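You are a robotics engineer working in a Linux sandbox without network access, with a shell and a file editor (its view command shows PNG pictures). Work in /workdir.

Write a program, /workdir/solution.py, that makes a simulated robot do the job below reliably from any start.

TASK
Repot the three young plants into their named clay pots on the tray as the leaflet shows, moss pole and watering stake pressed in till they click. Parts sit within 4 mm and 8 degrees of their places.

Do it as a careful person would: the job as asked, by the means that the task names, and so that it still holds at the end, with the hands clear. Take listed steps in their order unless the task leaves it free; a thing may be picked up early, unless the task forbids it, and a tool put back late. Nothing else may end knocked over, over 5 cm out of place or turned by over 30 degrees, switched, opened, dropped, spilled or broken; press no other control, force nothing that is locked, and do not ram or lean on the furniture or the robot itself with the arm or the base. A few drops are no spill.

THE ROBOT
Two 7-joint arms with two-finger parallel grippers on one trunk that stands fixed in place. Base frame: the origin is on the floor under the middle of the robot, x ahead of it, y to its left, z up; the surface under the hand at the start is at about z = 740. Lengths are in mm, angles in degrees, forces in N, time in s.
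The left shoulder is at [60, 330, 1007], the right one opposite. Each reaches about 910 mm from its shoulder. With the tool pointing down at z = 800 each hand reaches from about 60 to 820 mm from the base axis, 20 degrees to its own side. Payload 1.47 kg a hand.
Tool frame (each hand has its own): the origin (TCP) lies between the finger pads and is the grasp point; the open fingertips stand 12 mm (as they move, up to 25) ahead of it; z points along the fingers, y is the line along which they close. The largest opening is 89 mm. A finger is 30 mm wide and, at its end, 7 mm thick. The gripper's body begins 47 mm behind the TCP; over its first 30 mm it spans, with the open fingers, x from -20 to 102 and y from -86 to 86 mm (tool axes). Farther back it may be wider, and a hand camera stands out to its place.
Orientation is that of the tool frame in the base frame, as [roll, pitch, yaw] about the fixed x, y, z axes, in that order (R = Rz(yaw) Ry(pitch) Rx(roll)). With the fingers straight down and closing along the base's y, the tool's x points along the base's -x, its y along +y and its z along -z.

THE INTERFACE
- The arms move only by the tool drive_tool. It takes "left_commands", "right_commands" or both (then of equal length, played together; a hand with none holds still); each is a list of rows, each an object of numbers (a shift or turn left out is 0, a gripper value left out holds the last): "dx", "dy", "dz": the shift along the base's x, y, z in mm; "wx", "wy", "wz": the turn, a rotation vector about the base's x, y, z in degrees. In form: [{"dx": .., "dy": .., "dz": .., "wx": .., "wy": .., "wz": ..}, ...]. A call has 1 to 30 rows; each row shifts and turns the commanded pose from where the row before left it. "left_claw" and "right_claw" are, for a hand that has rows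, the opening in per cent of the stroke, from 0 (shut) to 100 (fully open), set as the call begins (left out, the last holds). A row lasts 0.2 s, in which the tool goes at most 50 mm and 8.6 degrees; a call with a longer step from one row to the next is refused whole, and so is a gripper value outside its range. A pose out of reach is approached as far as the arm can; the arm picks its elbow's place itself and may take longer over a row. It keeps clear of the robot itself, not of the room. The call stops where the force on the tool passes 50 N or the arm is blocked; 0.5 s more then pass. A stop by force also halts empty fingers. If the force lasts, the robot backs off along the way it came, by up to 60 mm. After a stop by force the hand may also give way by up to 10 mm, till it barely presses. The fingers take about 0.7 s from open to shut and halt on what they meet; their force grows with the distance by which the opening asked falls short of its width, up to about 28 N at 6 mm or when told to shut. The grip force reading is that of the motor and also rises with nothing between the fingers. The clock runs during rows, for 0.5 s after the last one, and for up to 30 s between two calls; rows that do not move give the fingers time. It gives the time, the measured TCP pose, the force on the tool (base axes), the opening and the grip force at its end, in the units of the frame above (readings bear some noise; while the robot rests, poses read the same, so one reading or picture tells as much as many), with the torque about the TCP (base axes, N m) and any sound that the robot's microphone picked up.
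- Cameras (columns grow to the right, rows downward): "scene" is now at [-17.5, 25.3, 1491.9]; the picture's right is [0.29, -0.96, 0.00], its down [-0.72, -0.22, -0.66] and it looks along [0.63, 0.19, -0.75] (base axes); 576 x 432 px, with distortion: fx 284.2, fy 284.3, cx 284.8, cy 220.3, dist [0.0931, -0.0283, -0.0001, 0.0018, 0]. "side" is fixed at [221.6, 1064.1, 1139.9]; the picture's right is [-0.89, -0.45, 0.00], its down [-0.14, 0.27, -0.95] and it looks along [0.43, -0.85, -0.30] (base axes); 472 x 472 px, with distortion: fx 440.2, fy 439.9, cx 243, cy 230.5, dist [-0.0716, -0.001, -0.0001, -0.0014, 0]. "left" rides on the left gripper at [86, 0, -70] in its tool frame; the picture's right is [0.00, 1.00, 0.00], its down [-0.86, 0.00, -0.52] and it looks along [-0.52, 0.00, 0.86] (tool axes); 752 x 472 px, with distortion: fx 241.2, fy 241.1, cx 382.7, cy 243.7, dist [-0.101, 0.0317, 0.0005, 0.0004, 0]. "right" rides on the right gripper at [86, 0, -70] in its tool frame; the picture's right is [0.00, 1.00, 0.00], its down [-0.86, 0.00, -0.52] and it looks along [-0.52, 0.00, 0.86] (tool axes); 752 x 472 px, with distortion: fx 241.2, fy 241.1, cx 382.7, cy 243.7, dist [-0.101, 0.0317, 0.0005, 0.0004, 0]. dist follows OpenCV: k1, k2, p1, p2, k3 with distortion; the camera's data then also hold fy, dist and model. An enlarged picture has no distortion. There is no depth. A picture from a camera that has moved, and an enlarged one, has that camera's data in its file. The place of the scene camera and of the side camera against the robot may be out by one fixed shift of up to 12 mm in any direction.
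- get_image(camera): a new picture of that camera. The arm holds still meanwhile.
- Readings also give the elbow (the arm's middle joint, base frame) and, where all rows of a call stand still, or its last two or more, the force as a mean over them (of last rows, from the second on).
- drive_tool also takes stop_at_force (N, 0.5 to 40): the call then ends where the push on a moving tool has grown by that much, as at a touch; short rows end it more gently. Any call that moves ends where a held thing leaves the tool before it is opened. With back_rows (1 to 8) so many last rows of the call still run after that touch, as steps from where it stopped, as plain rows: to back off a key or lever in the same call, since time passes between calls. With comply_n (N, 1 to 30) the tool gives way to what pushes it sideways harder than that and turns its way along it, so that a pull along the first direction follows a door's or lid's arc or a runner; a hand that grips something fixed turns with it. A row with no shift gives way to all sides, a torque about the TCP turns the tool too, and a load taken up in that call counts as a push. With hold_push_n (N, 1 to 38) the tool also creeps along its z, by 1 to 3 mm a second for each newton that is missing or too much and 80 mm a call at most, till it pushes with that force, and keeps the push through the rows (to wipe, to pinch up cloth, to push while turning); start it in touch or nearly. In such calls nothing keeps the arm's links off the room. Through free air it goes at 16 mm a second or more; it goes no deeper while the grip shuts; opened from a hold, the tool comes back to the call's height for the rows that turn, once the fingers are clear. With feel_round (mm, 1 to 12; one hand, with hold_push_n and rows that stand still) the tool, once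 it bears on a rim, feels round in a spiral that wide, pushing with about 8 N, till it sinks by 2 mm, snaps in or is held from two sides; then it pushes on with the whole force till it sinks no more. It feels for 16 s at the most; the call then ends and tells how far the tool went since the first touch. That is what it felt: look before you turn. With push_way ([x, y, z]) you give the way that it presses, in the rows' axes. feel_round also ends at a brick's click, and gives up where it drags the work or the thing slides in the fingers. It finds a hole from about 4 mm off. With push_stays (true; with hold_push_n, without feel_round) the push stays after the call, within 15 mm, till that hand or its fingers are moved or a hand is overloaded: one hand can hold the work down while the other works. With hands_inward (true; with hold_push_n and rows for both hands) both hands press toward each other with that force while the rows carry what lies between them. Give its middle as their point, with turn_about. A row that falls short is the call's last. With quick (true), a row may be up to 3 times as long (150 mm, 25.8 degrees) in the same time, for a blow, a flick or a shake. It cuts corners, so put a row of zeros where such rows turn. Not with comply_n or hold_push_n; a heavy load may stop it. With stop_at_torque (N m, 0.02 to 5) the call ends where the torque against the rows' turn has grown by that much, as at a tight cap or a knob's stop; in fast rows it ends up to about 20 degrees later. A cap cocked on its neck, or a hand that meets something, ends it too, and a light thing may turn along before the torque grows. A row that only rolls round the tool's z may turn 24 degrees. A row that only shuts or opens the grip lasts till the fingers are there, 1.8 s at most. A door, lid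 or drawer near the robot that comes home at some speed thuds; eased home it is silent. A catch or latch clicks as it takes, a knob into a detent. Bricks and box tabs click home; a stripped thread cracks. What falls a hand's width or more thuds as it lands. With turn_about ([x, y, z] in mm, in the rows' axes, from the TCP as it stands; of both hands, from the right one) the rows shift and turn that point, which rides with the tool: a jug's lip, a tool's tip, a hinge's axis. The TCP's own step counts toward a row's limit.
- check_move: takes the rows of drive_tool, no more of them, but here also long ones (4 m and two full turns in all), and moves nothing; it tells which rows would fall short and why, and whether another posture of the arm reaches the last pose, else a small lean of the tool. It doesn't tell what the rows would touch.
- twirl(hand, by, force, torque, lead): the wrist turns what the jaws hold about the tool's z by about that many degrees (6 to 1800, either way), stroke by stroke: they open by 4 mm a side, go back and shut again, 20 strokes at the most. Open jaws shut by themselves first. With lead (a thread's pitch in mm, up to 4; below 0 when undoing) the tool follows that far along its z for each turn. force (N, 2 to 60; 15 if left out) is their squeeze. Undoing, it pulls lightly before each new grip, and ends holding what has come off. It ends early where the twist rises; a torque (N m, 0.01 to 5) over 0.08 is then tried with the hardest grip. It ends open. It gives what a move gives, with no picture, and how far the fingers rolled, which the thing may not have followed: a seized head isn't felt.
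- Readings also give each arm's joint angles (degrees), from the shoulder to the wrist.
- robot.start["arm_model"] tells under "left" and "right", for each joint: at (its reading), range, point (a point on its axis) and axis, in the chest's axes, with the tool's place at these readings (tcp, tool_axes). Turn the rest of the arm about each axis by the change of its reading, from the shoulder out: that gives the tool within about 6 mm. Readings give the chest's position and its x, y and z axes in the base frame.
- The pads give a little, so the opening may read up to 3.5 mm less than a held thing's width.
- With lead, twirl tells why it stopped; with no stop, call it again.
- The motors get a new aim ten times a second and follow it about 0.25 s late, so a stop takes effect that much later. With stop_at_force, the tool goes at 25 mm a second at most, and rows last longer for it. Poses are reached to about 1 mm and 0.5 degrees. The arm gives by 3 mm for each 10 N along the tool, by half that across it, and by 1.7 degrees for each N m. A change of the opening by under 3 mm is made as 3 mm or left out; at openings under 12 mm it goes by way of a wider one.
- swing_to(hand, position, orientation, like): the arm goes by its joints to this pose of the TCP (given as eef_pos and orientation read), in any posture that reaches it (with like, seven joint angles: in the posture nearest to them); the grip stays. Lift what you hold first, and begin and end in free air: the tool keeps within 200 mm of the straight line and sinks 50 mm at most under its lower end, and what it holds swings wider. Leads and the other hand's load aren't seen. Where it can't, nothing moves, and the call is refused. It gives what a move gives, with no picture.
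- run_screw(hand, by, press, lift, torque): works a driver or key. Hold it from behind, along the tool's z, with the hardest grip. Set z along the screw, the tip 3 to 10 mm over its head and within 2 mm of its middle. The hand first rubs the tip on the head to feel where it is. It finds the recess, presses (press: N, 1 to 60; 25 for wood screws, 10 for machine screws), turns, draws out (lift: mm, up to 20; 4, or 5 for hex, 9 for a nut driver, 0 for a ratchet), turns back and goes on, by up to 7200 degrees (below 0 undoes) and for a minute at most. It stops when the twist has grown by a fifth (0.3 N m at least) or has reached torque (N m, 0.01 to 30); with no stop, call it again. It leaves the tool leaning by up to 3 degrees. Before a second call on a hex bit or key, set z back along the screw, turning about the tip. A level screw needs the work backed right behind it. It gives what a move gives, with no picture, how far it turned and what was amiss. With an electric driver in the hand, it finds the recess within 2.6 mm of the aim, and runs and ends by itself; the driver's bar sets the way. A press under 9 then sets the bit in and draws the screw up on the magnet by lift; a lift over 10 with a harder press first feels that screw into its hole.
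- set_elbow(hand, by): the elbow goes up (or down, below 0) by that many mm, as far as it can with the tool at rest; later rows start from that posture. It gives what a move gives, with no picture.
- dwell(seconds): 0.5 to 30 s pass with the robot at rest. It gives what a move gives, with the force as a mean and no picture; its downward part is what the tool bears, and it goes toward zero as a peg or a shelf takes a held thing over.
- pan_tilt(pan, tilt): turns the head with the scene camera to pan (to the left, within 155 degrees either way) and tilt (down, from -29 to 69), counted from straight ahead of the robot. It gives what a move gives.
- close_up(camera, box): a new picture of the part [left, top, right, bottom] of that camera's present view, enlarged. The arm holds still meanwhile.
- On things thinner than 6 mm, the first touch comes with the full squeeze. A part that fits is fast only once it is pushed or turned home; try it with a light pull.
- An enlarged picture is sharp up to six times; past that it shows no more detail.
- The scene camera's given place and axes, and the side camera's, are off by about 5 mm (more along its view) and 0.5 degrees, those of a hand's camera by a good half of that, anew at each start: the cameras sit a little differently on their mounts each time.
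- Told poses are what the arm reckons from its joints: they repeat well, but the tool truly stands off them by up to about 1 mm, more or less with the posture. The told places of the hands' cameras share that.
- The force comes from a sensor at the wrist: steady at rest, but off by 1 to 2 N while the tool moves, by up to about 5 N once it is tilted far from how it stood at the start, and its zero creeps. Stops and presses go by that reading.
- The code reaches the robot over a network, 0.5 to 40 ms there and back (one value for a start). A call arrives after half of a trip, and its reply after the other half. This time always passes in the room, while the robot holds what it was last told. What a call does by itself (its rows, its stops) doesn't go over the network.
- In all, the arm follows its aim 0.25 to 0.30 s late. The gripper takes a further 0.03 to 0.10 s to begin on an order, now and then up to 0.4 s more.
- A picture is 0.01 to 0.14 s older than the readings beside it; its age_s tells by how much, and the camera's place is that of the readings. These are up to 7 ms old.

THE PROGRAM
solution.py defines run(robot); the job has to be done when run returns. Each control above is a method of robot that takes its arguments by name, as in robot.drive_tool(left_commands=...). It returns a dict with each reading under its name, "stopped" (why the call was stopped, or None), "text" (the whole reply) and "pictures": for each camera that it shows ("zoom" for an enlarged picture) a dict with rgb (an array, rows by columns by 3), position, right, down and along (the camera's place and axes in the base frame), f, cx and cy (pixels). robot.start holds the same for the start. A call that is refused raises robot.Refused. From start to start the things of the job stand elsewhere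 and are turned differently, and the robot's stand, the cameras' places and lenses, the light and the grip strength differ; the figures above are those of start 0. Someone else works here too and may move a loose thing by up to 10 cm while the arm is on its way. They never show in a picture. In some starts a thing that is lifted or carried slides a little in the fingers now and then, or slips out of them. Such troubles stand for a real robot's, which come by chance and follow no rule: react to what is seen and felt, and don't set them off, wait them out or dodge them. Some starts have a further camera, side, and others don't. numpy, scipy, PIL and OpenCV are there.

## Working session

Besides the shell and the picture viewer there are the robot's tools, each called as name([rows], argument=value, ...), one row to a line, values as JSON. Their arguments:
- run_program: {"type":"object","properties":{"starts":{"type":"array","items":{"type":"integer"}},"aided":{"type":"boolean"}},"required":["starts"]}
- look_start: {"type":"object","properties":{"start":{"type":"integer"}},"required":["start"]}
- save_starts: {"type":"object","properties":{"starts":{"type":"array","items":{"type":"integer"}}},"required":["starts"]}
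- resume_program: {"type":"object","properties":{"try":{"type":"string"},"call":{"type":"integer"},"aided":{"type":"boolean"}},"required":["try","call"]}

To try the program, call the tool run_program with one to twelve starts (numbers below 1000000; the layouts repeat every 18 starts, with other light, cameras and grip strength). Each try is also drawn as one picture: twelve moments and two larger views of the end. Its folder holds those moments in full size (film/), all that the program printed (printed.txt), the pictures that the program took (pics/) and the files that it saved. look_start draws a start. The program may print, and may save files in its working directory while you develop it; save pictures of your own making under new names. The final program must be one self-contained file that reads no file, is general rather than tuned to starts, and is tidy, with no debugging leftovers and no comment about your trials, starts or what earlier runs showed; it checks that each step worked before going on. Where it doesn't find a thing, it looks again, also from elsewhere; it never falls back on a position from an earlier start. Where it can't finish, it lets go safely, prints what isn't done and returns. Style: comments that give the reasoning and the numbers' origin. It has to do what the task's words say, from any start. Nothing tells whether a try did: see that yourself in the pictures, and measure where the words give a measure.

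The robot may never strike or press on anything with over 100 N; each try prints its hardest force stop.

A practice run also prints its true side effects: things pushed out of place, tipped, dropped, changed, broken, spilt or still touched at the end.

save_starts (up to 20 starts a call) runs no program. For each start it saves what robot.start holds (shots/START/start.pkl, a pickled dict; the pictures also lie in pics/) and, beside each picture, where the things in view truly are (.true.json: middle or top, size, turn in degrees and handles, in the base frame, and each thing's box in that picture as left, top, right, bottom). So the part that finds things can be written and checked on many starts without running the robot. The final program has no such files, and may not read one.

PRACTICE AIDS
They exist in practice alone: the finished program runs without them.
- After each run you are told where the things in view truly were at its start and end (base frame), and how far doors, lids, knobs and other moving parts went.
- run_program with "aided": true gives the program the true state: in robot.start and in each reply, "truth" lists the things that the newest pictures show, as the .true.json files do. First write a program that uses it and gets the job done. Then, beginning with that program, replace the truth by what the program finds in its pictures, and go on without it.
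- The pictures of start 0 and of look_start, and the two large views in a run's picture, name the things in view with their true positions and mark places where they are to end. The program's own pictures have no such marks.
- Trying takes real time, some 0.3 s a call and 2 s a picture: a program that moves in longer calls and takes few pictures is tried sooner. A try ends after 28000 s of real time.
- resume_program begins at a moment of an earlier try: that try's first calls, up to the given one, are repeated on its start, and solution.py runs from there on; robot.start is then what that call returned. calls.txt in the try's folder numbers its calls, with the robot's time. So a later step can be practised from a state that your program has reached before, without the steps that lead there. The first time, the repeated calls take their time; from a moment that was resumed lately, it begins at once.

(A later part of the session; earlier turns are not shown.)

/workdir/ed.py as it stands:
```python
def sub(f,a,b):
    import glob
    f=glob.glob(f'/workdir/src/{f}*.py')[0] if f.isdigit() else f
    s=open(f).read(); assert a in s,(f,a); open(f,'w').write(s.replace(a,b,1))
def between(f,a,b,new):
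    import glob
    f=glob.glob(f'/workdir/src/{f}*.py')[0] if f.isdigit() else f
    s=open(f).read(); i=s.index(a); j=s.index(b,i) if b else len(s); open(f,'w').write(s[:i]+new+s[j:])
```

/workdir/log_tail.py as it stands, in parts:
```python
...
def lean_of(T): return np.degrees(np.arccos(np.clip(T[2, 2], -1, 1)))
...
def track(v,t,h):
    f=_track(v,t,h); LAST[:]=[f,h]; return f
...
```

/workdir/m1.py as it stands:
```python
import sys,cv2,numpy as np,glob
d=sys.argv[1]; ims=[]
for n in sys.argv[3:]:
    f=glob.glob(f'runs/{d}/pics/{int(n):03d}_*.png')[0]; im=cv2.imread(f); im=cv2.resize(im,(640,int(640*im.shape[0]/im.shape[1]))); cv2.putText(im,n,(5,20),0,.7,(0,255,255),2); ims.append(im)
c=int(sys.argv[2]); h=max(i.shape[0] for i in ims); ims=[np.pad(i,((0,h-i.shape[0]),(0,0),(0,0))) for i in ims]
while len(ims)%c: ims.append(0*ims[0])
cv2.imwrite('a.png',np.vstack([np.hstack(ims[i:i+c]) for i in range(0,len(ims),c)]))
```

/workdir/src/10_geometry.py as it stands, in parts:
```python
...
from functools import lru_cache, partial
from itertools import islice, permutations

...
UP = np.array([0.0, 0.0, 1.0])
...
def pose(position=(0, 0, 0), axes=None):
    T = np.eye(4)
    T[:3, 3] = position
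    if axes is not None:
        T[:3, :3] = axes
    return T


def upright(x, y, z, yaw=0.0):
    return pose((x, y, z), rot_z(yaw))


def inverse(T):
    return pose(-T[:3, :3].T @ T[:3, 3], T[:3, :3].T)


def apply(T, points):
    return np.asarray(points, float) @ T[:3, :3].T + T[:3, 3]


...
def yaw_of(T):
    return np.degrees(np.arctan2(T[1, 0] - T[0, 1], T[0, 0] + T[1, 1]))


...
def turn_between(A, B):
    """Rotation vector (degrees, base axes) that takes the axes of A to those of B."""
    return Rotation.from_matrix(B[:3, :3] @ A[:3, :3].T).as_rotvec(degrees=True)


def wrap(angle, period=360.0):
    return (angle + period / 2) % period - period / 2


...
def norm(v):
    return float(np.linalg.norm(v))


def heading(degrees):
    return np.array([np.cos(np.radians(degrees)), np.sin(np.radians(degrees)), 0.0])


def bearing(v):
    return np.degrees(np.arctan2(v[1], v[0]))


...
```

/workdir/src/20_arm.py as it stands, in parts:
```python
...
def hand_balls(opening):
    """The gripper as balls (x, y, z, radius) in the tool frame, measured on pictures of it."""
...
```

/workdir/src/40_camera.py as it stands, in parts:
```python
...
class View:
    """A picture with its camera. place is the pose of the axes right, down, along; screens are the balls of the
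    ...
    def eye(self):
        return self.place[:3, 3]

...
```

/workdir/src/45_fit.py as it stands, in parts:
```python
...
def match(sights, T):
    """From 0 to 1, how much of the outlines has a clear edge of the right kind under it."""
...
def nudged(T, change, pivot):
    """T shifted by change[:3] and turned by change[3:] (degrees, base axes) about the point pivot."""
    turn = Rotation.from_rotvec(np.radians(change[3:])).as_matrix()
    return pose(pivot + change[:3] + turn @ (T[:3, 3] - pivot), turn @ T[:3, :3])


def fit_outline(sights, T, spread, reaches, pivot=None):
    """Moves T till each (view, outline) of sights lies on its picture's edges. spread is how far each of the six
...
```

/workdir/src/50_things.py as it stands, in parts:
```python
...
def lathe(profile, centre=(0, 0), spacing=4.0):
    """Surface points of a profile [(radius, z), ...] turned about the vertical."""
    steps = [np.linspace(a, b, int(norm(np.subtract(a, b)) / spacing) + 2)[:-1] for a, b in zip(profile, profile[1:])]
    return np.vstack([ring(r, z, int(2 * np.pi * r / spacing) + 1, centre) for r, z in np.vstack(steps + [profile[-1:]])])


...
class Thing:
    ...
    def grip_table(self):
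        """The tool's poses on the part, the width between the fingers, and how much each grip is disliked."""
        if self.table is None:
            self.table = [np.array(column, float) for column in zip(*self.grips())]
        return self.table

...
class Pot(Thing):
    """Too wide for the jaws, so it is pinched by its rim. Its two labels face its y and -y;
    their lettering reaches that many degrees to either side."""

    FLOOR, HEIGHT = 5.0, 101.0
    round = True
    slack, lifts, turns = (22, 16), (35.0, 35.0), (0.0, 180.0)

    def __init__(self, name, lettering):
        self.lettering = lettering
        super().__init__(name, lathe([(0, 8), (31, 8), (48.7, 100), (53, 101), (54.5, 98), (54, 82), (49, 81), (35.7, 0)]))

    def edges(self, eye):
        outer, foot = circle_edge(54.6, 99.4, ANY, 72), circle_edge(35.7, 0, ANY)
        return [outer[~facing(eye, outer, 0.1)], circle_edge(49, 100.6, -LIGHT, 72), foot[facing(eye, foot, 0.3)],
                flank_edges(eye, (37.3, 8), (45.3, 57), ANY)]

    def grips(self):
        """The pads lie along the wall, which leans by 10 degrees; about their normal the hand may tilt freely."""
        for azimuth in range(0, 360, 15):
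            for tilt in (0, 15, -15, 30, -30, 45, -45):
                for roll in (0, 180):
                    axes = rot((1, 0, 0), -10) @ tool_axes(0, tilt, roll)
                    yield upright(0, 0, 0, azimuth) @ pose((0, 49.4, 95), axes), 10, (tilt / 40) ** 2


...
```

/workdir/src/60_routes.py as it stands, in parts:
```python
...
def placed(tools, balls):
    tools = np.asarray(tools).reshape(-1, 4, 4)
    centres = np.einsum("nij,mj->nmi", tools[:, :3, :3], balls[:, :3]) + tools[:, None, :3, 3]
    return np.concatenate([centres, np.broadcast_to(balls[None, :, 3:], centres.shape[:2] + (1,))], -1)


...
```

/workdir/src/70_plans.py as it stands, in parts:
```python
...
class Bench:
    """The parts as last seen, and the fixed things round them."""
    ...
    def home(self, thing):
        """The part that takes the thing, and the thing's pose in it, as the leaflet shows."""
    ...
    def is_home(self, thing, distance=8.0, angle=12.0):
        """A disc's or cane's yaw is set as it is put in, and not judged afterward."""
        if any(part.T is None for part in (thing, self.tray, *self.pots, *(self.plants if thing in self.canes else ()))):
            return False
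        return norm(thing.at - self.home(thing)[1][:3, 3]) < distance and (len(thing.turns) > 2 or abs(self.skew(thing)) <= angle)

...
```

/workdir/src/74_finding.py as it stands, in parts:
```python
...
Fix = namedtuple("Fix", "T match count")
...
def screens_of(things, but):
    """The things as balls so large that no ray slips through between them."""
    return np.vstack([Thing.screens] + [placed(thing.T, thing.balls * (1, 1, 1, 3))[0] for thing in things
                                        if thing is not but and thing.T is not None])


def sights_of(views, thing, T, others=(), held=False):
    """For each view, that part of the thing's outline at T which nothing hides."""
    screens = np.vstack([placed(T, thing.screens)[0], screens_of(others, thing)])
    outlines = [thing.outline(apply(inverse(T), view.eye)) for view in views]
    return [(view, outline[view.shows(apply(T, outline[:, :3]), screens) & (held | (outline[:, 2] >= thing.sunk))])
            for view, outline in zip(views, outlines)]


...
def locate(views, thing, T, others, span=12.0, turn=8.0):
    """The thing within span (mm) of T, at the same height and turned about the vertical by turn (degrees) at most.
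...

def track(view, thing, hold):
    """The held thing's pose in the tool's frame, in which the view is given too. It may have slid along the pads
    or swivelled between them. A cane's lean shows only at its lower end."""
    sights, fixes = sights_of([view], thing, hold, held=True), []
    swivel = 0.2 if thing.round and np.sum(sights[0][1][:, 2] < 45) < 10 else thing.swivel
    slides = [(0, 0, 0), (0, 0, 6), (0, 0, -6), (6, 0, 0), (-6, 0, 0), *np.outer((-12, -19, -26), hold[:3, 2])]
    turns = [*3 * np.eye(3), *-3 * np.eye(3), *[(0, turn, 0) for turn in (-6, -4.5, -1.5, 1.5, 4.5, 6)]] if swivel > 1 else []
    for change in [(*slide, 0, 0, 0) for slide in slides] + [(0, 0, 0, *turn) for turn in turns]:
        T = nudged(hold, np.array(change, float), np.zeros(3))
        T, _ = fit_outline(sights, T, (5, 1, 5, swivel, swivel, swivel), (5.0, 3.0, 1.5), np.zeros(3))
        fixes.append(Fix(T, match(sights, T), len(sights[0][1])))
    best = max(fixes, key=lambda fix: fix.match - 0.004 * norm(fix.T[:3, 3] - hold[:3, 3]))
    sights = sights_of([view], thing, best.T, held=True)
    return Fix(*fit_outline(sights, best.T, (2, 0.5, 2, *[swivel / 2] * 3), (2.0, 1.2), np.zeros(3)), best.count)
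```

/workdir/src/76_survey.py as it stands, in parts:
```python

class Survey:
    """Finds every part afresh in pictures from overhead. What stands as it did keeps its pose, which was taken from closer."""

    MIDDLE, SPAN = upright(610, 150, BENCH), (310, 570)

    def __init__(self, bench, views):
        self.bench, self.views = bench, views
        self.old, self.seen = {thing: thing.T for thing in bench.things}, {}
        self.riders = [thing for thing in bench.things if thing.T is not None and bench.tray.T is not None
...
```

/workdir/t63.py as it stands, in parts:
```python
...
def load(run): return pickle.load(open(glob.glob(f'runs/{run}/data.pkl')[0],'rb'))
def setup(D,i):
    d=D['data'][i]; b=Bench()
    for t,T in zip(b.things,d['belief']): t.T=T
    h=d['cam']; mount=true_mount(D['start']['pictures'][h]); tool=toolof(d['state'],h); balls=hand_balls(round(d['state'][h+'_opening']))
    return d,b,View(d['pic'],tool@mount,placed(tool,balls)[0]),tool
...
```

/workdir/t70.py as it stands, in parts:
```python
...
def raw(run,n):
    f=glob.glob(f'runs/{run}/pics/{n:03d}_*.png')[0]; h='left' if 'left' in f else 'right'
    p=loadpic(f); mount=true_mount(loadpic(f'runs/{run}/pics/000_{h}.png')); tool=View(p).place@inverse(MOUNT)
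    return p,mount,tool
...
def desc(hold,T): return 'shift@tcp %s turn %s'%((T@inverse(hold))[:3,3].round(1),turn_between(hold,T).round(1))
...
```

View /workdir/a.png

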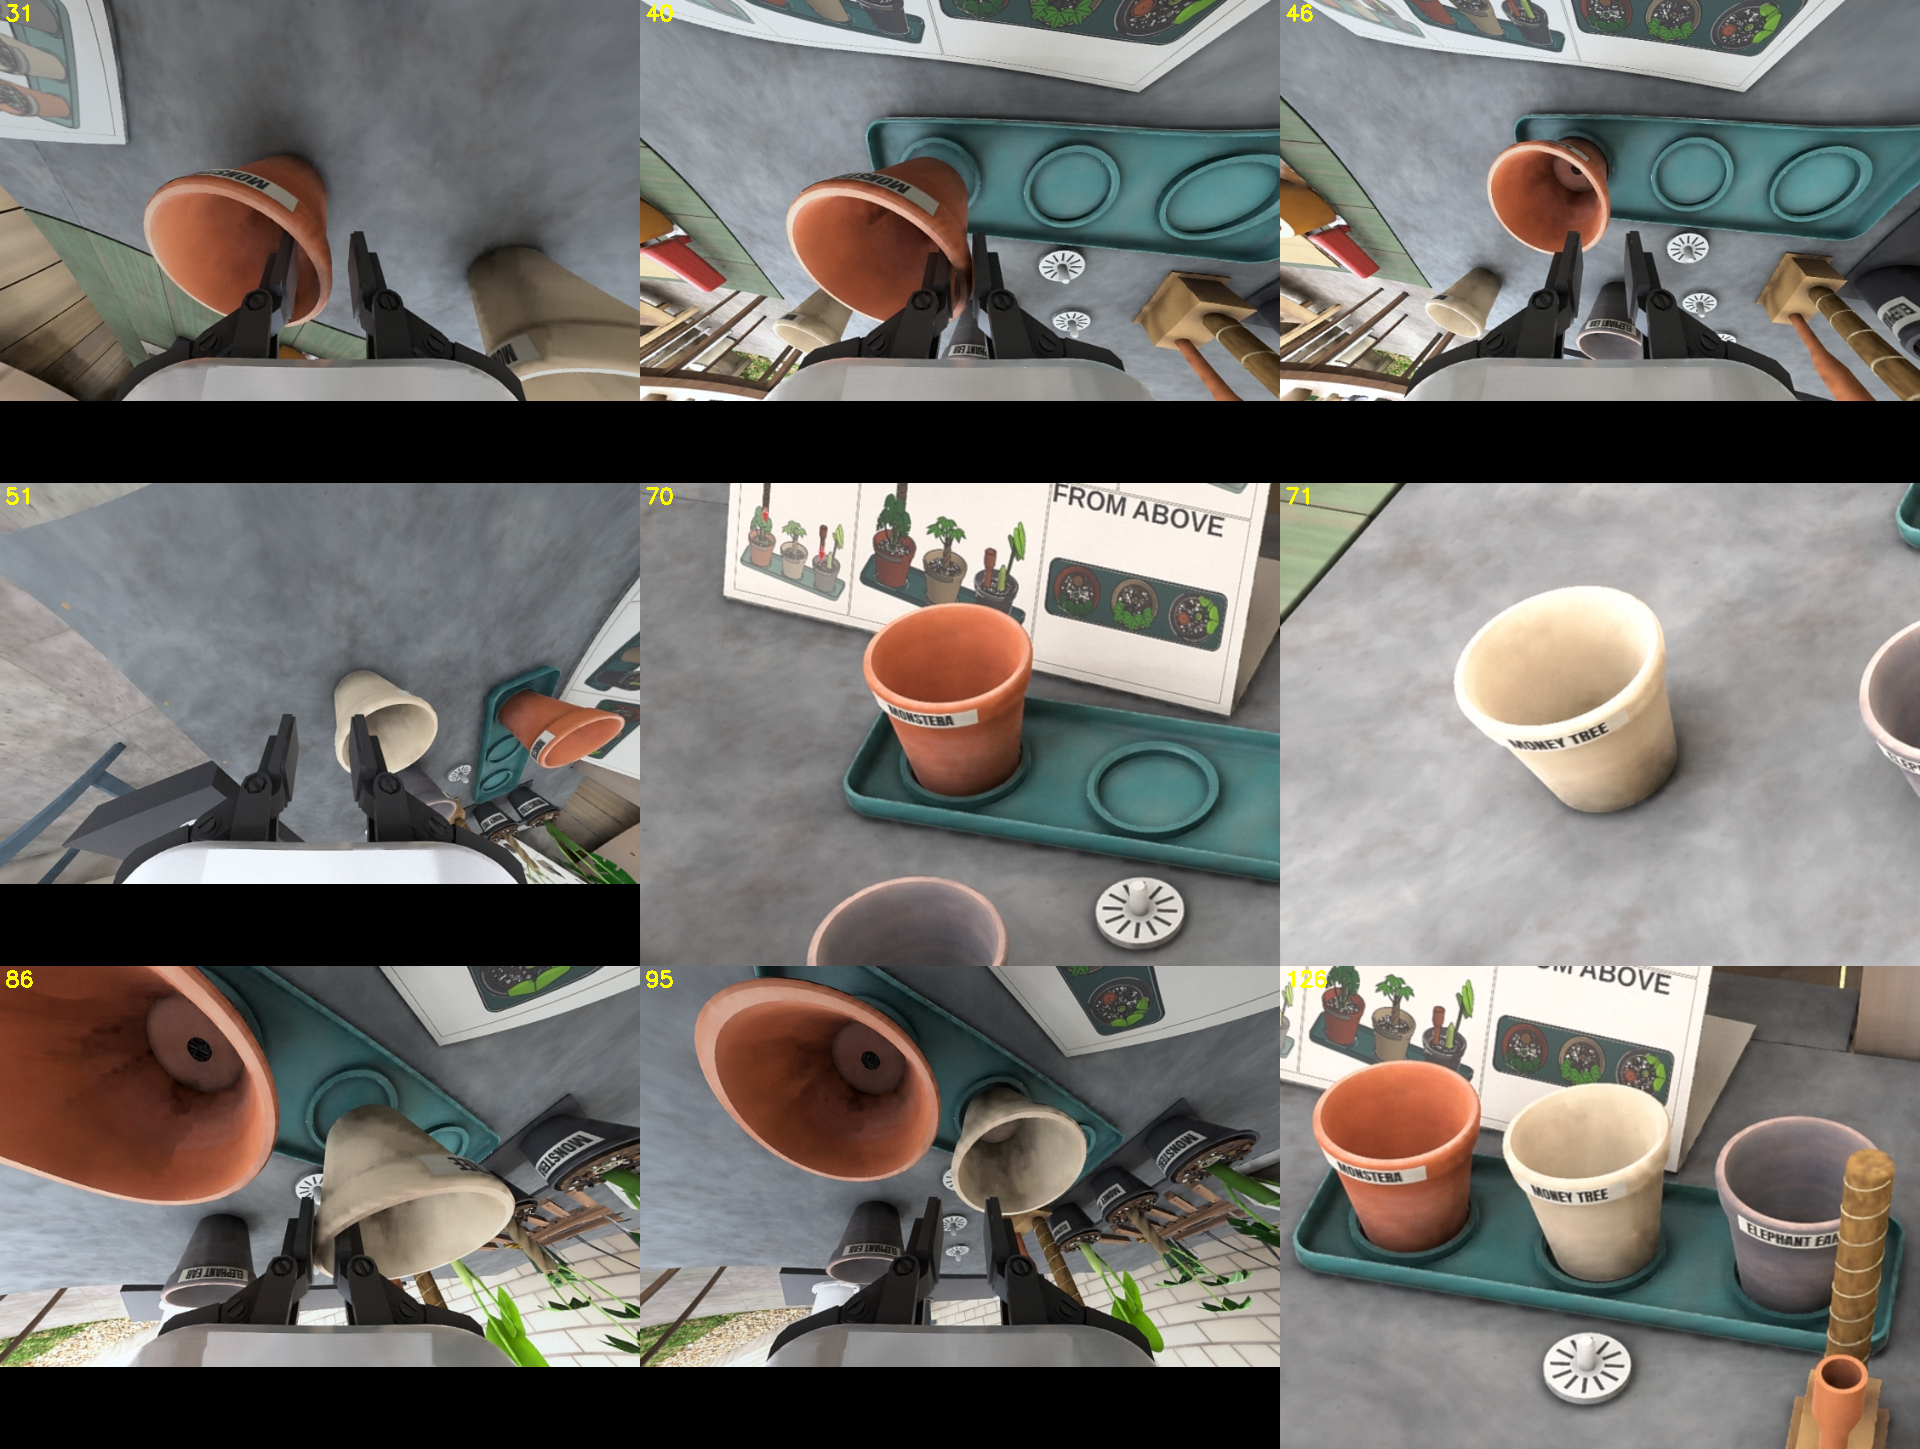

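```bash
cd /workdir && cat > t72.py <<'E'
from t70 import *
b=Bench(); th=b.plants[0]; G,W,_=th.grip_table()
core=np.vstack([th.stalks,lathe([(8.5,72),(8.5,th.top)],th.stub,1.5)]); ns=len(th.stalks)
for k in range(7):
    P=apply(inverse(G[k]),core); m=(abs(P[:,0])<15)&(abs(P[:,2]+3)<27); i=np.flatnonzero(m)
    a,c=i[P[i,1].argmin()],i[P[i,1].argmax()]
    print(k,'az',round(bearing(G[k][:3,2])),'w',W[k],'lean %.1f'%np.degrees(np.arcsin(inverse(G[k])[1,2])),'min',P[a].round(),'stalk' if a<ns else 'stub','max',P[c].round(),'stalk' if c<ns else 'stub')
rows={}
for f in sorted(glob.glob('runs/04[0135]*/data.pkl')):
    D=pickle.load(open(f,'rb')); data=D['data']
    for i,d in enumerate(data):
        if d['thing']==9 and d['tag']=='lift':
            h=d['cam']=='right'; hold=d['load'][h][1]; k=int(np.argmin([norm(turn_between(inverse(g),hold)) for g in G]))
            seq=[]
            for e in data[i:i+6]:
                if e is not d and e['tag']!='near': break
                t=[t for t in e['truth'] if 'monstera' in t['name']]
                seq.append((e['state'][d['cam']+'_opening'],e['load'][h][1],t[0]['tilt'] if t else -1,e['state']['t']))
            last=data[i+len(seq)]['load'][h][1]
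            rows.setdefault(k,[]).append((np.degrees(np.arcsin(last[1,2])),*turn_between(hold,last),seq[0][0],seq[-1][0],seq[-1][2],seq[-1][3]-seq[0][3]))
pickle.dump(rows,open('creep.pkl','wb'))
for k in sorted(rows):
    r=np.array(rows[k]); print(k,len(r),'lean,turn xyz,op0,op1,tilt,dt'); print('  mean',r.mean(0),'\n  sd  ',r.std(0))
    if k in(2,5): print(r[np.argsort(r[:,0])][::4].round(1))
E
python3 t72.py
```

```text
0 az 2 w 24.0 lean -4.5 min [ 14. -12.   9.] stub max [13. 12. 24.] stalk
1 az 177 w 24.0 lean 4.5 min [ 13. -12.  23.] stalk max [14. 12.  8.] stub
2 az 45 w 33.0 lean -7.0 min [ 14. -17.  12.] stub max [15. 17. 15.] stalk
3 az 129 w 34.0 lean 7.0 min [ 13. -17.  12.] stalk max [15. 17. 11.] stub
4 az -40 w 33.0 lean -5.0 min [ 14. -16.   3.] stub max [14. 16. -0.] stalk
5 az 45 w 31.0 lean -7.0 min [ 14. -15.  11.] stub max [15. 15. 14.] stalk
6 az -90 w 17.0 lean -0.0 min [ 1. -8. 24.] stub max [ 1.  8. 24.] stub
0 8 lean,turn xyz,op0,op1,tilt,dt
  mean [-4.77 -0.41 -0.06 -0.15 24.45 24.35  0.62  9.84] 
  sd   [0.48 1.08 0.16 0.39 0.05 0.29 0.48 0.48]
2 44 lean,turn xyz,op0,op1,tilt,dt
  mean [-9.08  0.11  0.03 -1.98 32.03 32.86  1.2  10.08] 
  sd   [1.7  0.76 0.35 1.71 0.26 6.91 1.83 2.78]
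[[-12.5   1.6  -0.4  -5.1  32.   31.2   0.   10.4]
 [-11.4   0.3  -0.3  -4.3  31.9  31.6   0.   10.4]
 [-10.8  -1.1  -0.9  -3.6  32.   32.    1.   12.5]
 [-10.3   0.6   1.   -3.3  32.   31.6   4.    7. ]
 [ -9.6  -0.3   0.2  -2.4  32.4  32.    0.   11. ]
 [ -9.3  -1.    0.3  -2.2  32.4  32.1   0.   10.2]
 [ -9.2  -0.4   0.2  -2.   31.8  31.8   0.   10.3]
 [ -7.3   0.    0.    0.   32.5  32.5   2.    9.3]
 [ -7.2   0.    0.    0.   32.3  32.3   2.    6.9]
 [ -7.1   0.    0.    0.   31.9  31.9   1.    9.5]
 [ -7.    0.    0.    0.   32.1  32.1   1.   12.7]]
4 13 lean,turn xyz,op0,op1,tilt,dt
  mean [-5.06 -0.22  0.01  0.11 32.79 32.79  0.62  7.33] 
  sd   [0.17 0.76 0.03 0.37 0.09 0.09 0.49 2.01]
5 29 lean,turn xyz,op0,op1,tilt,dt
  mean [-8.09  0.57  0.29 -1.33 29.13 28.88  1.9   8.4 ] 
  sd   [1.28 0.84 0.57 1.44 0.41 0.5  1.4  2.09]
[[-11.3   2.   -0.7  -4.8  28.8  27.6   6.   10.3]
 [ -9.6  -1.2   0.1  -2.4  29.2  29.2   2.    6.1]
 [ -9.    2.4   1.4  -2.6  28.8  28.4   3.    6.2]
 [ -8.4   1.3   0.8  -2.2  28.6  28.6   2.    9.6]
 [ -7.2   0.    0.    0.   29.6  29.6   0.    9.7]
 [ -7.    0.    0.    0.   28.8  28.8   2.    4.7]
 [ -6.9   0.    0.    0.   29.3  28.8   2.   10.1]
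 [ -6.7   0.    0.    0.   29.6  29.6   1.   11.1]]
6 19 lean,turn xyz,op0,op1,tilt,dt
  mean [ 0.03  0.    0.    0.   16.76 16.73  0.58  7.48] 
  sd   [0.17 0.   0.   0.   0.1  0.15 0.59 0.67]
20 1 lean,turn xyz,op0,op1,tilt,dt
  mean [-0.36 -0.42 -1.66  0.13 72.8  70.7   2.    6.2 ] 
  sd   [0. 0. 0. 0. 0. 0. 0. 0.]
```

```bash
cd /workdir && cat > t73.py <<'E'
from t70 import *
def lean_fit(v,pot,ring_T,others):
    R=[]
    for az in (None,*range(0,360,45)):
        T=ring_T if az is None else nudged(ring_T,np.r_[4*heading(az)+4*UP,6.3*np.cross(heading(az),UP)],ring_T[:3,3])
        for reaches in ((5,3,2),(2,1.5)):
            s=sights_of([v],pot,T,others); T,m=fit_outline(s,T,(4,4,.5,.3,.3,0),reaches)
        R.append((m,az,T,len(s[0][1])))
    up=R[0]; ti=max(R[1:],key=lambda r:r[0])
    T=max(R,key=lambda r:r[0])[2]; Tf,mf=fit_outline(sights_of([v],pot,T,others),T,(4,4,3,5,5,0),(3,2,1.5))
    return 'up %.2f/%d %s tilted %.2f az %d %s | free %.2f lean %.1f z %.1f'%(up[0],up[3],(up[2]-ring_T)[:2,3].round(),ti[0],ti[1],(ti[2]-ring_T)[:2,3].round(),mf,lean_of(Tf),Tf[2,3]-ring_T[2,3]),up[0]-ti[0],lean_of(Tf),norm((up[2]-ring_T)[:2,3])
b=Bench()
for n in (46,95,120,144,150,166,169):
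    p,mount,tool=raw('044_start82',n); v=View(p,tool@mount,placed(tool,hand_balls(26))[0])
    for k,y in enumerate((365,230,95)):
        if (n,k) in ((46,0),(95,1),(120,2)) or k==1 and n>95: print(n,k,lean_fit(v,b.pots[k],upright(720,y,744),[])[0])
A=[]
for f in sorted(glob.glob('runs/04[135]*/data.pkl')):
    D=pickle.load(open(f,'rb'))
    for i,d in enumerate(D['data']):
        if d['thing'] in (3,4,5) and d['tag']=='out':
            d,b,v,tool=setup(D,i); pot=b.things[d['thing']]
            if not b.is_home(pot,15,180): continue
            r=lean_fit(v,pot,b.home(pot)[1],b.things); A.append((*r[1:],f[5:16],i,r[0]))
A.sort(); print(len(A)); [print(*a[3:]) for a in A[:6]]
print('lean pct',np.percentile([a[1] for a in A],[50,90,97,100]),'off pct',np.percentile([a[2] for a in A],[50,90,97,100]))
E
python3 t73.py
```

```text
46 0 up 0.97/143 [ 1. -0.] tilted 0.76 az 315 [ 5. -7.] | free 0.98 lean 0.2 z -0.0
95 1 up 0.43/148 [ 2. -2.] tilted 0.82 az 270 [ 2. -5.] | free 0.88 lean 7.0 z 4.5
120 1 up 0.49/109 [ 1. -0.] tilted 0.78 az 270 [ 1. -4.] | free 0.78 lean 6.7 z 3.0
120 2 up 0.98/138 [ 0. -1.] tilted 0.81 az 0 [9. 1.] | free 0.98 lean 1.2 z 1.2
144 1 up 0.39/107 [-0. -2.] tilted 0.76 az 270 [-0. -6.] | free 0.97 lean 7.3 z 4.5
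150 1 up 0.42/156 [-1. -0.] tilted 0.78 az 270 [ 0. -6.] | free 0.85 lean 7.1 z 4.7
166 1 up 0.70/134 [-2.  3.] tilted 0.85 az 270 [ 3. -5.] | free 0.86 lean 6.2 z 5.5
169 1 up 0.48/123 [ 1. -0.] tilted 0.72 az 270 [-0. -5.] | free 0.71 lean 6.8 z 4.6
89
043_start72 19 up 0.84/137 [0. 0.] tilted 0.74 az 0 [9. 2.] | free 0.84 lean 1.2 z 1.1
045_start78 21 up 0.86/139 [-1. -1.] tilted 0.76 az 0 [8. 1.] | free 0.87 lean 1.4 z 0.9
043_start72 24 up 0.99/137 [-0.  3.] tilted 0.88 az 270 [-1. -6.] | free 0.99 lean 0.4 z -0.1
043_start74 21 up 0.99/138 [-0.  1.] tilted 0.87 az 315 [ 6. -6.] | free 0.99 lean 0.1 z -0.5
043_start69 24 up 0.95/138 [-1.  0.] tilted 0.81 az 0 [8. 2.] | free 0.95 lean 0.2 z 1.2
043_start69 11 up 0.96/143 [-0.  0.] tilted 0.81 az 90 [-1.  8.] | free 0.96 lean 0.2 z 1.0
lean pct [0.3  0.59 1.27 1.43] off pct [1.13 1.74 2.07 2.93]
```

```bash
cd /workdir && cat > t74.py <<'E'
from t70 import *
b=Bench(); th=b.pots[1]; G,W,_=th.grip_table()
p,mount,tool=raw('044_start82',77); src=locate([View(p,tool@mount,placed(tool,hand_balls(32))[0])],th,upright(*(tool@pose((0,49,0)))[:2,3],740),[],25)
print(src.match,src.T[:3,3]); hold=inverse(tool)@src.T
for sw in (.2,3):
  th.swivel=sw
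  for n in (82,86):
    p,mount,tool=raw('044_start82',n); f=track(View(p,mount,hand_balls(8)),th,hold); print(sw,n,'%.2f/%d'%(f.match,f.count),desc(hold,f.T),'foot',(tool@f.T)[:3,3],'lean %.1f'%lean_of(tool@f.T))
A=[]
for f in sorted(glob.glob('runs/04[0135]*/data.pkl')):
    D=pickle.load(open(f,'rb'))
    for i,d in enumerate(D['data']):
        if d['thing'] in (3,4,5) and d['tag']=='near' and D['data'][i-1]['tag']=='lift':
            d,b,v,tool=setup(D,i); pot=b.things[d['thing']]; hold=d['load'][d['cam']=='right'][1]
            t=[t for t in d['truth'] if ('terracotta w','cream w','slate w')[d['thing']-3] in t['name']][0]
            mount=inverse(tool)@v.place; others=placed(inverse(tool),screens_of(b.things,pot))[0]
            vi=View(d['pic'],mount,np.vstack([hand_balls(round(d['state'][d['cam']+'_opening'])),others])); r=[]
            for sw in (.2,3):
                pot.swivel=sw; x=track(vi,pot,hold); T=tool@x.T
                r+=[x.match,lean_of(T),norm(apply(T,np.array([0,0,50.]))[:2]-t['centre'][:2]),wrap(yaw_of(T)-t['yaw'],180)]
            A.append((t['tilt'],*r,*turn_between(hold,x.T)))
A=np.array(A); print(len(A)); print('tilt | m lean err yaw | m lean err yaw | turn'); print(A[A[:,0]>1].round(1)); B=A[A[:,0]<=1]; print(np.percentile(abs(B),[5,50,95,100],axis=0).round(2))
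E
python3 t74.py
```

```text
0.7641910048719446 [449.68 526.69 740.  ]
0.2 82 0.37/135 shift@tcp [-5.4  1.  -3.2] turn [-0.1  0.   0. ] foot [447.5 523.1 764. ] lean 0.4
0.2 86 0.37/135 shift@tcp [-5.4  0.6 -3.8] turn [-0.1 -0.   0. ] foot [716.44 227.23 783.07] lean 0.5
3 82 0.81/135 shift@tcp [-2.4 -2.1 -0.9] turn [-3.7 -1.6  2. ] foot [450.01 519.86 764.28] lean 4.1
3 86 0.71/135 shift@tcp [-2.6 -2.  -1. ] turn [-3.6 -1.7  1.8] foot [717.3  222.61 782.94] lean 4.3
122
tilt | m lean err yaw | m lean err yaw | turn
[[ 2.   0.6  0.2  0.4  1.7  0.8  1.6  0.6  0.4 -1.3 -0.6  1.6]
 [ 4.   0.8  0.4  2.1 -4.7  0.9  3.6  0.8 -0.6 -2.1  0.4 -4.8]
 [ 4.   0.8  0.3  2.  -4.8  0.9  3.4  0.9 -3.3 -2.7 -0.1 -2.3]
 [ 3.   0.8  0.4  0.9  5.2  0.9  3.   0.7  4.4  2.4  0.5  1.4]
 [ 3.   0.7  0.2  1.7 -3.6  0.7  1.9  2.1  0.2  0.5 -1.4 -4.1]
 [ 3.   0.6  0.2  1.2  4.7  0.9  2.8  1.   3.5  0.5  3.1  0.8]
 [ 2.   0.8  0.3  2.4 -4.5  0.8  1.7  1.  -3.6 -1.2 -0.1 -1.3]
 [ 2.   0.8  0.4  2.4  4.1  0.9  2.2  0.2  3.7  1.7 -0.1  0.9]
 [ 3.   0.7  0.4  2.3 -4.4  0.8  2.5  0.8 -4.3 -0.9  2.2  0.1]
 [ 6.   0.5  0.8  1.   4.1  0.9  6.3  0.9  2.6 -3.2 -4.8  1.6]
 [ 3.   0.5  0.8  1.8  3.8  0.7  3.2  0.8  0.2 -1.9 -1.6  4. ]
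 [ 3.   0.7  0.3  1.8  3.5  0.8  2.4  1.   3.5 -2.1 -0.9  0.4]
 [ 2.   0.8  0.5  1.8 -4.1  0.8  1.6  0.7 -3.6 -1.3 -0.1 -0.8]
 [ 2.   0.9  0.6  1.7 -4.2  0.9  1.7  0.8 -0.9 -0.5  0.3 -3.5]]
[[ 0.    0.71  0.09  0.23  0.1   0.73  0.19  0.26  0.24  0.02  0.03  0.08]
 [ 1.    0.91  0.37  0.57  0.95  0.91  0.62  0.6   1.31  0.28  0.19  1.02]
 [ 1.    0.97  0.61  1.41  4.27  0.97  1.16  1.32  4.07  0.79  0.55  2.69]
 [ 1.    0.97  0.89  2.16 61.2   0.98  1.72  1.87 62.36  1.34  1.24  2.84]]
```

```bash
cd /workdir && cat ed.py; head -22 src/10_geometry.py; python3 - <<'E'
import sys; sys.path.insert(0,'/workdir')
from ed import *
sub('50','''    FLOOR, HEIGHT = 5.0, 101.0
    round = True
''','''    FLOOR, HEIGHT = 5.0, 101.0
    round, swivel = True, 3.0
''')
between('74','def track(view','class Survey:','''def track(view, thing, hold):
    """The held thing's pose in the tool's frame, in which the view is given too. It may have slid along the pads
    or swivelled between them, a plant held by stub and stalk by up to 16 degrees. A cane's lean shows only at its lower end."""
    def fitted(slide, turn):
        T = nudged(hold, np.r_[slide, turn].astype(float), np.zeros(3))
        T, _ = fit_outline(sights, T, (5, 1, 5, swivel, swivel, swivel), (5.0, 3.0, 1.5), np.zeros(3))
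        return Fix(T, match(sights, T), len(sights[0][1]))

    def worth(fix):
        return fix.match - 0.004 * norm(fix.T[:3, 3] - hold[:3, 3])

    sights, still = sights_of([view], thing, hold, held=True), np.zeros(3)
    swivel = 0.2 if thing.round and np.sum(sights[0][1][:, 2] < 45) < 10 else thing.swivel
    slides = [still, (0, 0, 6), (0, 0, -6), (6, 0, 0), (-6, 0, 0), *np.outer((-12, -19, -26), hold[:3, 2])]
    turns = [*3 * np.eye(3), *-3 * np.eye(3), *[(0, turn, 0) for turn in (-6, -4.5, -1.5, 1.5, 4.5, 6)]] if swivel > 1 else []
    best = max([fitted(slide, still) for slide in slides] + [fitted(still, turn) for turn in turns], key=worth)
    if isinstance(thing, Plant) and best.match < 0.55:
        turns = product((-7, 0, 7), (-15, -10, -5, 0, 5, 10, 15), (-6, 0, 6))
        best = max([best] + [fitted(*change) for change in product((still, -12 * hold[:3, 2]), turns)], key=worth)
    sights = sights_of([view], thing, best.T, held=True)
    return Fix(*fit_outline(sights, best.T, (2, 0.5, 2, *[swivel / 2] * 3), (2.0, 1.2), np.zeros(3)), best.count)


''')
sub('10','islice, permutations','islice, permutations, product')
E
cat > t75.py <<'E'
from t70 import *
b=Bench(); th=b.plants[0]; G,W,_=th.grip_table()
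for run,ns,k in (('044_start78',(375,379,382),2),('044_start82',(441,446,448),2),('044_start81',(355,359),2)):
    hold=inverse(G[k]); h=hold
    for n in ns:
        p,mount,tool=raw(run,n); v=View(p,mount,hand_balls(W[k])); t0=time.time()
        f=track(v,th,h); print(run,n,'track %.2f/%d'%(f.match,f.count),desc(hold,f.T),'lean %.1f'%lean_of(tool@f.T),'%.1fs'%(time.time()-t0))
        if f.match>th.sure and n!=ns[0]: h=f.T
A=[]
for f in sorted(glob.glob('runs/04[0135]*/data.pkl')):
    D=pickle.load(open(f,'rb'))
    for i,d in enumerate(D['data']):
        if d['thing'] in (9,10,11) and d['tag'] in('near','lift'):
            d,b,v,tool=setup(D,i); th=b.things[d['thing']]; hold=d['load'][d['cam']=='right'][1]
            t=[t for t in d['truth'] if ('monstera','money','ear')[d['thing']-9] in t['name'] and 'young' in t['name']]
            mount=inverse(tool)@v.place; others=placed(inverse(tool),screens_of(b.things,th))[0]
            vi=View(d['pic'],mount,np.vstack([hand_balls(round(d['state'][d['cam']+'_opening'])),others])); t0=time.time()
            x=track(vi,th,hold); dt=time.time()-t0
            if t and (x.match<.55 or abs(lean_of(tool@x.T)-t[0]['tilt'])>2.5): print(f[5:16],i,th.name,d['tag'],'%.2f/%d'%(x.match,x.count),desc(hold,x.T),'lean %.1f true %d'%(lean_of(tool@x.T),t[0]['tilt']),'%.1fs'%dt)
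E
python3 t75.py | cut -c1-150 | head -50; python3 m1.py 044_start81 3 355 359 367
```

```text
def sub(f,a,b):
    import glob
    f=glob.glob(f'/workdir/src/{f}*.py')[0] if f.isdigit() else f
    s=open(f).read(); assert a in s,(f,a); open(f,'w').write(s.replace(a,b,1))
def between(f,a,b,new):
    import glob
    f=glob.glob(f'/workdir/src/{f}*.py')[0] if f.isdigit() else f
    s=open(f).read(); i=s.index(a); j=s.index(b,i) if b else len(s); open(f,'w').write(s[:i]+new+s[j:])
"""Repots the three young plants as the leaflet shows.

The leaflet's steps: the pots into the tray's rings (from the left: terracotta, cream, slate; labels to the front),
a drain disc into each with its peg up, the plants (monstera, money tree, elephant ear), then the moss pole into the
monstera's socket and the watering stake into the elephant ear's, each pressed till it clicks.

The program keeps a model of every part and fits its outline to the hand cameras' pictures: from overhead for the
whole bench, and from close by before each grip and after each release. Every move is rehearsed on a model of the
arm, and its last stretch is felt for. After any trouble the hands are freed, the bench is surveyed anew, and what
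is still open is taken up again.
"""

from collections import namedtuple
from functools import lru_cache, partial
from itertools import islice, permutations

import cv2
import numpy as np
from scipy import ndimage
from scipy.spatial import cKDTree
from scipy.spatial.transform import Rotation

044_start78 375 track 0.72/130 shift@tcp [0.3 0.  0.9] turn [ 0.3  0.5 -0.2] lean 0.6 0.2s
044_start78 379 track 0.30/130 shift@tcp [-2.   1.   1.7] turn [-1.  -2.3 -5.6] lean 6.4 0.2s
044_start78 382 track 0.27/130 shift@tcp [ 4.4  0.2 -2. ] turn [ 0.1 -0.8  0.8] lean 1.5 0.2s
044_start82 441 track 0.74/125 shift@tcp [ 0.8  0.7 -0. ] turn [ 0.4  0.6 -1.6] lean 1.7 0.2s
044_start82 446 track 0.33/125 shift@tcp [2.5 1.9 0. ] turn [ 7.1 -1.4 -3. ] lean 2.7 0.2s
044_start82 448 track 0.28/125 shift@tcp [2.8 0.5 0.9] turn [ 1.  -2.2 -2.2] lean 2.7 0.2s
044_start81 355 track 0.72/124 shift@tcp [-0.8 -0.5  0.8] turn [-1.4  0.3 -0.2] lean 0.5 0.2s
044_start81 359 track 0.16/124 shift@tcp [-0.4 -0.7  0.9] turn [-0.7  1.  -2.4] lean 1.8 0.2s
040_start42 62 money tree lift 0.53/144 shift@tcp [ 1.5 -0.2  0. ] turn [0.9 0.6 1. ] lean 1.4 true 0 0.2s
040_start42 63 money tree near 0.53/144 shift@tcp [ 0.9  0.4 -0.4] turn [0.7 0.2 0.5] lean 0.6 true 0 0.2s
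040_start42 64 money tree near 0.53/144 shift@tcp [ 1.   0.3 -0.3] turn [0.6 0.3 0.7] lean 0.8 true 0 0.2s
040_start42 80 monstera near 0.48/163 shift@tcp [-0.  -0.1  0.2] turn [-0.2  0.1  0.2] lean 0.4 true 1 0.2s
040_start44 59 money tree near 0.53/162 shift@tcp [-0.5  0.9  0. ] turn [-0.4 -0.5 -0. ] lean 0.6 true 0 0.2s
040_start45 57 money tree lift 0.53/163 shift@tcp [ 0.5  0.7 -0.9] turn [ 0.4 -0.8  0.6] lean 1.1 true 0 0.2s
040_start45 58 money tree near 0.53/163 shift@tcp [ 0.5  0.7 -0.8] turn [ 0.4 -0.7  0.4] lean 1.0 true 1 0.2s
040_start45 59 money tree near 0.51/163 shift@tcp [ 1.  -0.  -0.4] turn [ 0.7 -0.3  1.1] lean 1.3 true 0 0.2s
040_start48 57 money tree lift 0.52/141 shift@tcp [-0.1  0.1 -0.3] turn [ 0.2 -0.2  0.3] lean 0.4 true 0 0.2s
040_start48 58 money tree near 0.50/141 shift@tcp [-0.3  0.3 -0.7] turn [-0.  -0.5  0.5] lean 0.5 true 0 0.2s
040_start48 59 money tree near 0.50/141 shift@tcp [-0.1 -0.1 -0.5] turn [ 0.3 -0.2  0.7] lean 1.1 true 1 0.2s
040_start48 75 monstera near 0.53/173 shift@tcp [ 0.2 -1.1  0.6] turn [ 0.1 -0.  -0.6] lean 0.7 true 1 0.2s
040_start49 62 money tree lift 0.55/154 shift@tcp [ 1.7 -0.4  0.4] turn [0.6 0.5 1.5] lean 1.7 true 1 0.2s
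040_start49 63 money tree near 0.53/154 shift@tcp [ 1.5 -0.1  0.3] turn [0.3 0.3 1.4] lean 1.5 true 1 0.2s
040_start49 64 money tree near 0.52/154 shift@tcp [ 0.8  0.5 -0.5] turn [ 0.3 -0.5  0.5] lean 0.5 true 0 0.2s
040_start50 57 money tree lift 0.48/152 shift@tcp [-1.1  0.7 -2. ] turn [ 0.  -1.7 -0.5] lean 1.8 true 0 0.2s
040_start50 58 money tree near 0.54/152 shift@tcp [-6.8  0.6 -1.2] turn [ 0.2 -0.2  0.2] lean 0.9 true 2 0.2s
040_start51 57 money tree lift 0.54/136 shift@tcp [ 0.7 -0.1 -0.4] turn [0.5 0.1 0.3] lean 0.5 true 0 0.2s
040_start54 58 money tree lift 0.53/141 shift@tcp [ 0.3  0.2 -0.3] turn [ 0.4 -0.4  0.9] lean 1.1 true 1 0.2s
040_start54 59 money tree near 0.53/141 shift@tcp [ 0.2  0.3 -0.2] turn [ 0.3 -0.4  1.1] lean 1.3 true 1 0.2s
041_start46 70 money tree near 0.53/129 shift@tcp [1.1 0.  0.1] turn [0.6 0.3 0.8] lean 0.8 true 0 0.2s
041_start55 62 money tree lift 0.54/159 shift@tcp [-0.8  0.4 -0.8] turn [-0.2 -0.8 -0. ] lean 0.9 true 0 0.2s
041_start55 63 money tree near 0.53/159 shift@tcp [-0.2  0.3  0.1] turn [-0.2 -0.   0.2] lean 0.5 true 0 0.2s
041_start55 64 money tree near 0.50/159 shift@tcp [-0.1 -0.   0.8] turn [0.1 0.5 0.8] lean 1.1 true 0 0.2s
041_start55 79 monstera near 0.54/168 shift@tcp [-0.4 -0.4  2.4] turn [-1.1 -0.  -0.6] lean 1.1 true 1 0.2s
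041_start55 80 monstera near 0.52/168 shift@tcp [-0.2 -1.   2. ] turn [-0.4  0.3 -0.3] lean 0.7 true 1 0.2s
041_start56 57 money tree lift 0.55/166 shift@tcp [-0.1  0.7 -0.2] turn [ 0.5 -0.4 -0.5] lean 0.6 true 0 0.2s
041_start57 63 money tree lift 0.50/150 shift@tcp [ 0.3 -0.4 -0.9] turn [ 0.3 -0.4  1.1] lean 1.3 true 0 0.2s
041_start57 64 money tree near 0.54/150 shift@tcp [ 0.4 -0.  -0.9] turn [ 0.3 -0.3  0.7] lean 0.8 true 0 0.2s
041_start57 68 money tree lift 0.54/155 shift@tcp [ 0.2  0.7 -0.1] turn [-0.1 -0.1 -0.1] lean 0.1 true 0 0.2s
041_start57 69 money tree near 0.51/155 shift@tcp [-0.4  0.3 -1.4] turn [-0.1 -1.2  0.5] lean 1.1 true 0 0.2s
041_start57 70 money tree near 0.52/155 shift@tcp [ 0.7 -0.5  0.9] turn [0.2 0.8 1.2] lean 1.6 true 0 0.2s
041_start58 52 money tree lift 0.49/114 shift@tcp [ 0.2 -0.3 -2. ] turn [ 1.2 -0.8  3. ] lean 1.2 true 1 0.2s
041_start58 53 money tree near 0.49/124 shift@tcp [-0.   0.5  0.9] turn [ 1.3 -1.2  2.4] lean 1.2 true 0 0.2s
041_start58 57 money tree lift 0.50/146 shift@tcp [ 0.8 -0.1 -1.1] turn [ 0.2 -0.4  0.5] lean 0.7 true 0 0.2s
041_start58 58 money tree near 0.46/146 shift@tcp [ 1.1 -0.3 -0.3] turn [0.4 0.4 0.6] lean 1.0 true 1 0.2s
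041_start58 59 money tree near 0.50/146 shift@tcp [ 0.6  0.  -1. ] turn [ 0.2 -0.2  0.5] lean 0.8 true 0 0.2s
041_start58 74 monstera near 0.53/158 shift@tcp [ 0.3 -0.4  1.2] turn [ 0.5  0.7 -0.4] lean 0.9 true 0 0.2s
041_start58 75 monstera near 0.51/158 shift@tcp [ 0.2 -0.7  1.4] turn [ 0.5  1.1 -0.1] lean 1.3 true 0 0.2s
041_start61 52 money tree lift 0.43/102 shift@tcp [-1.6 -0.1  2. ] turn [0.1 1.2 0.4] lean 1.3 true 0 0.2s
041_start61 53 money tree near 0.54/110 shift@tcp [-1.8 -0.1  3.5] turn [-0.  -0.2  0.1] lean 0.4 true 0 0.2s
041_start61 57 money tree lift 0.38/160 shift@tcp [ 0.3 -0.4 -1.3] turn [-1.3 -0.6 -1.4] lean 1.9 true 1 0.2sTraceback (most recent call last):
  File "<stdin>", line 8, in <module>
  File "/workdir/ed.py", line 8, in between
    s=open(f).read(); i=s.index(a); j=s.index(b,i) if b else len(s); open(f,'w').write(s[:i]+new+s[j:])
                                      ~~~~~~~^^^^^
ValueError: substring not found
```

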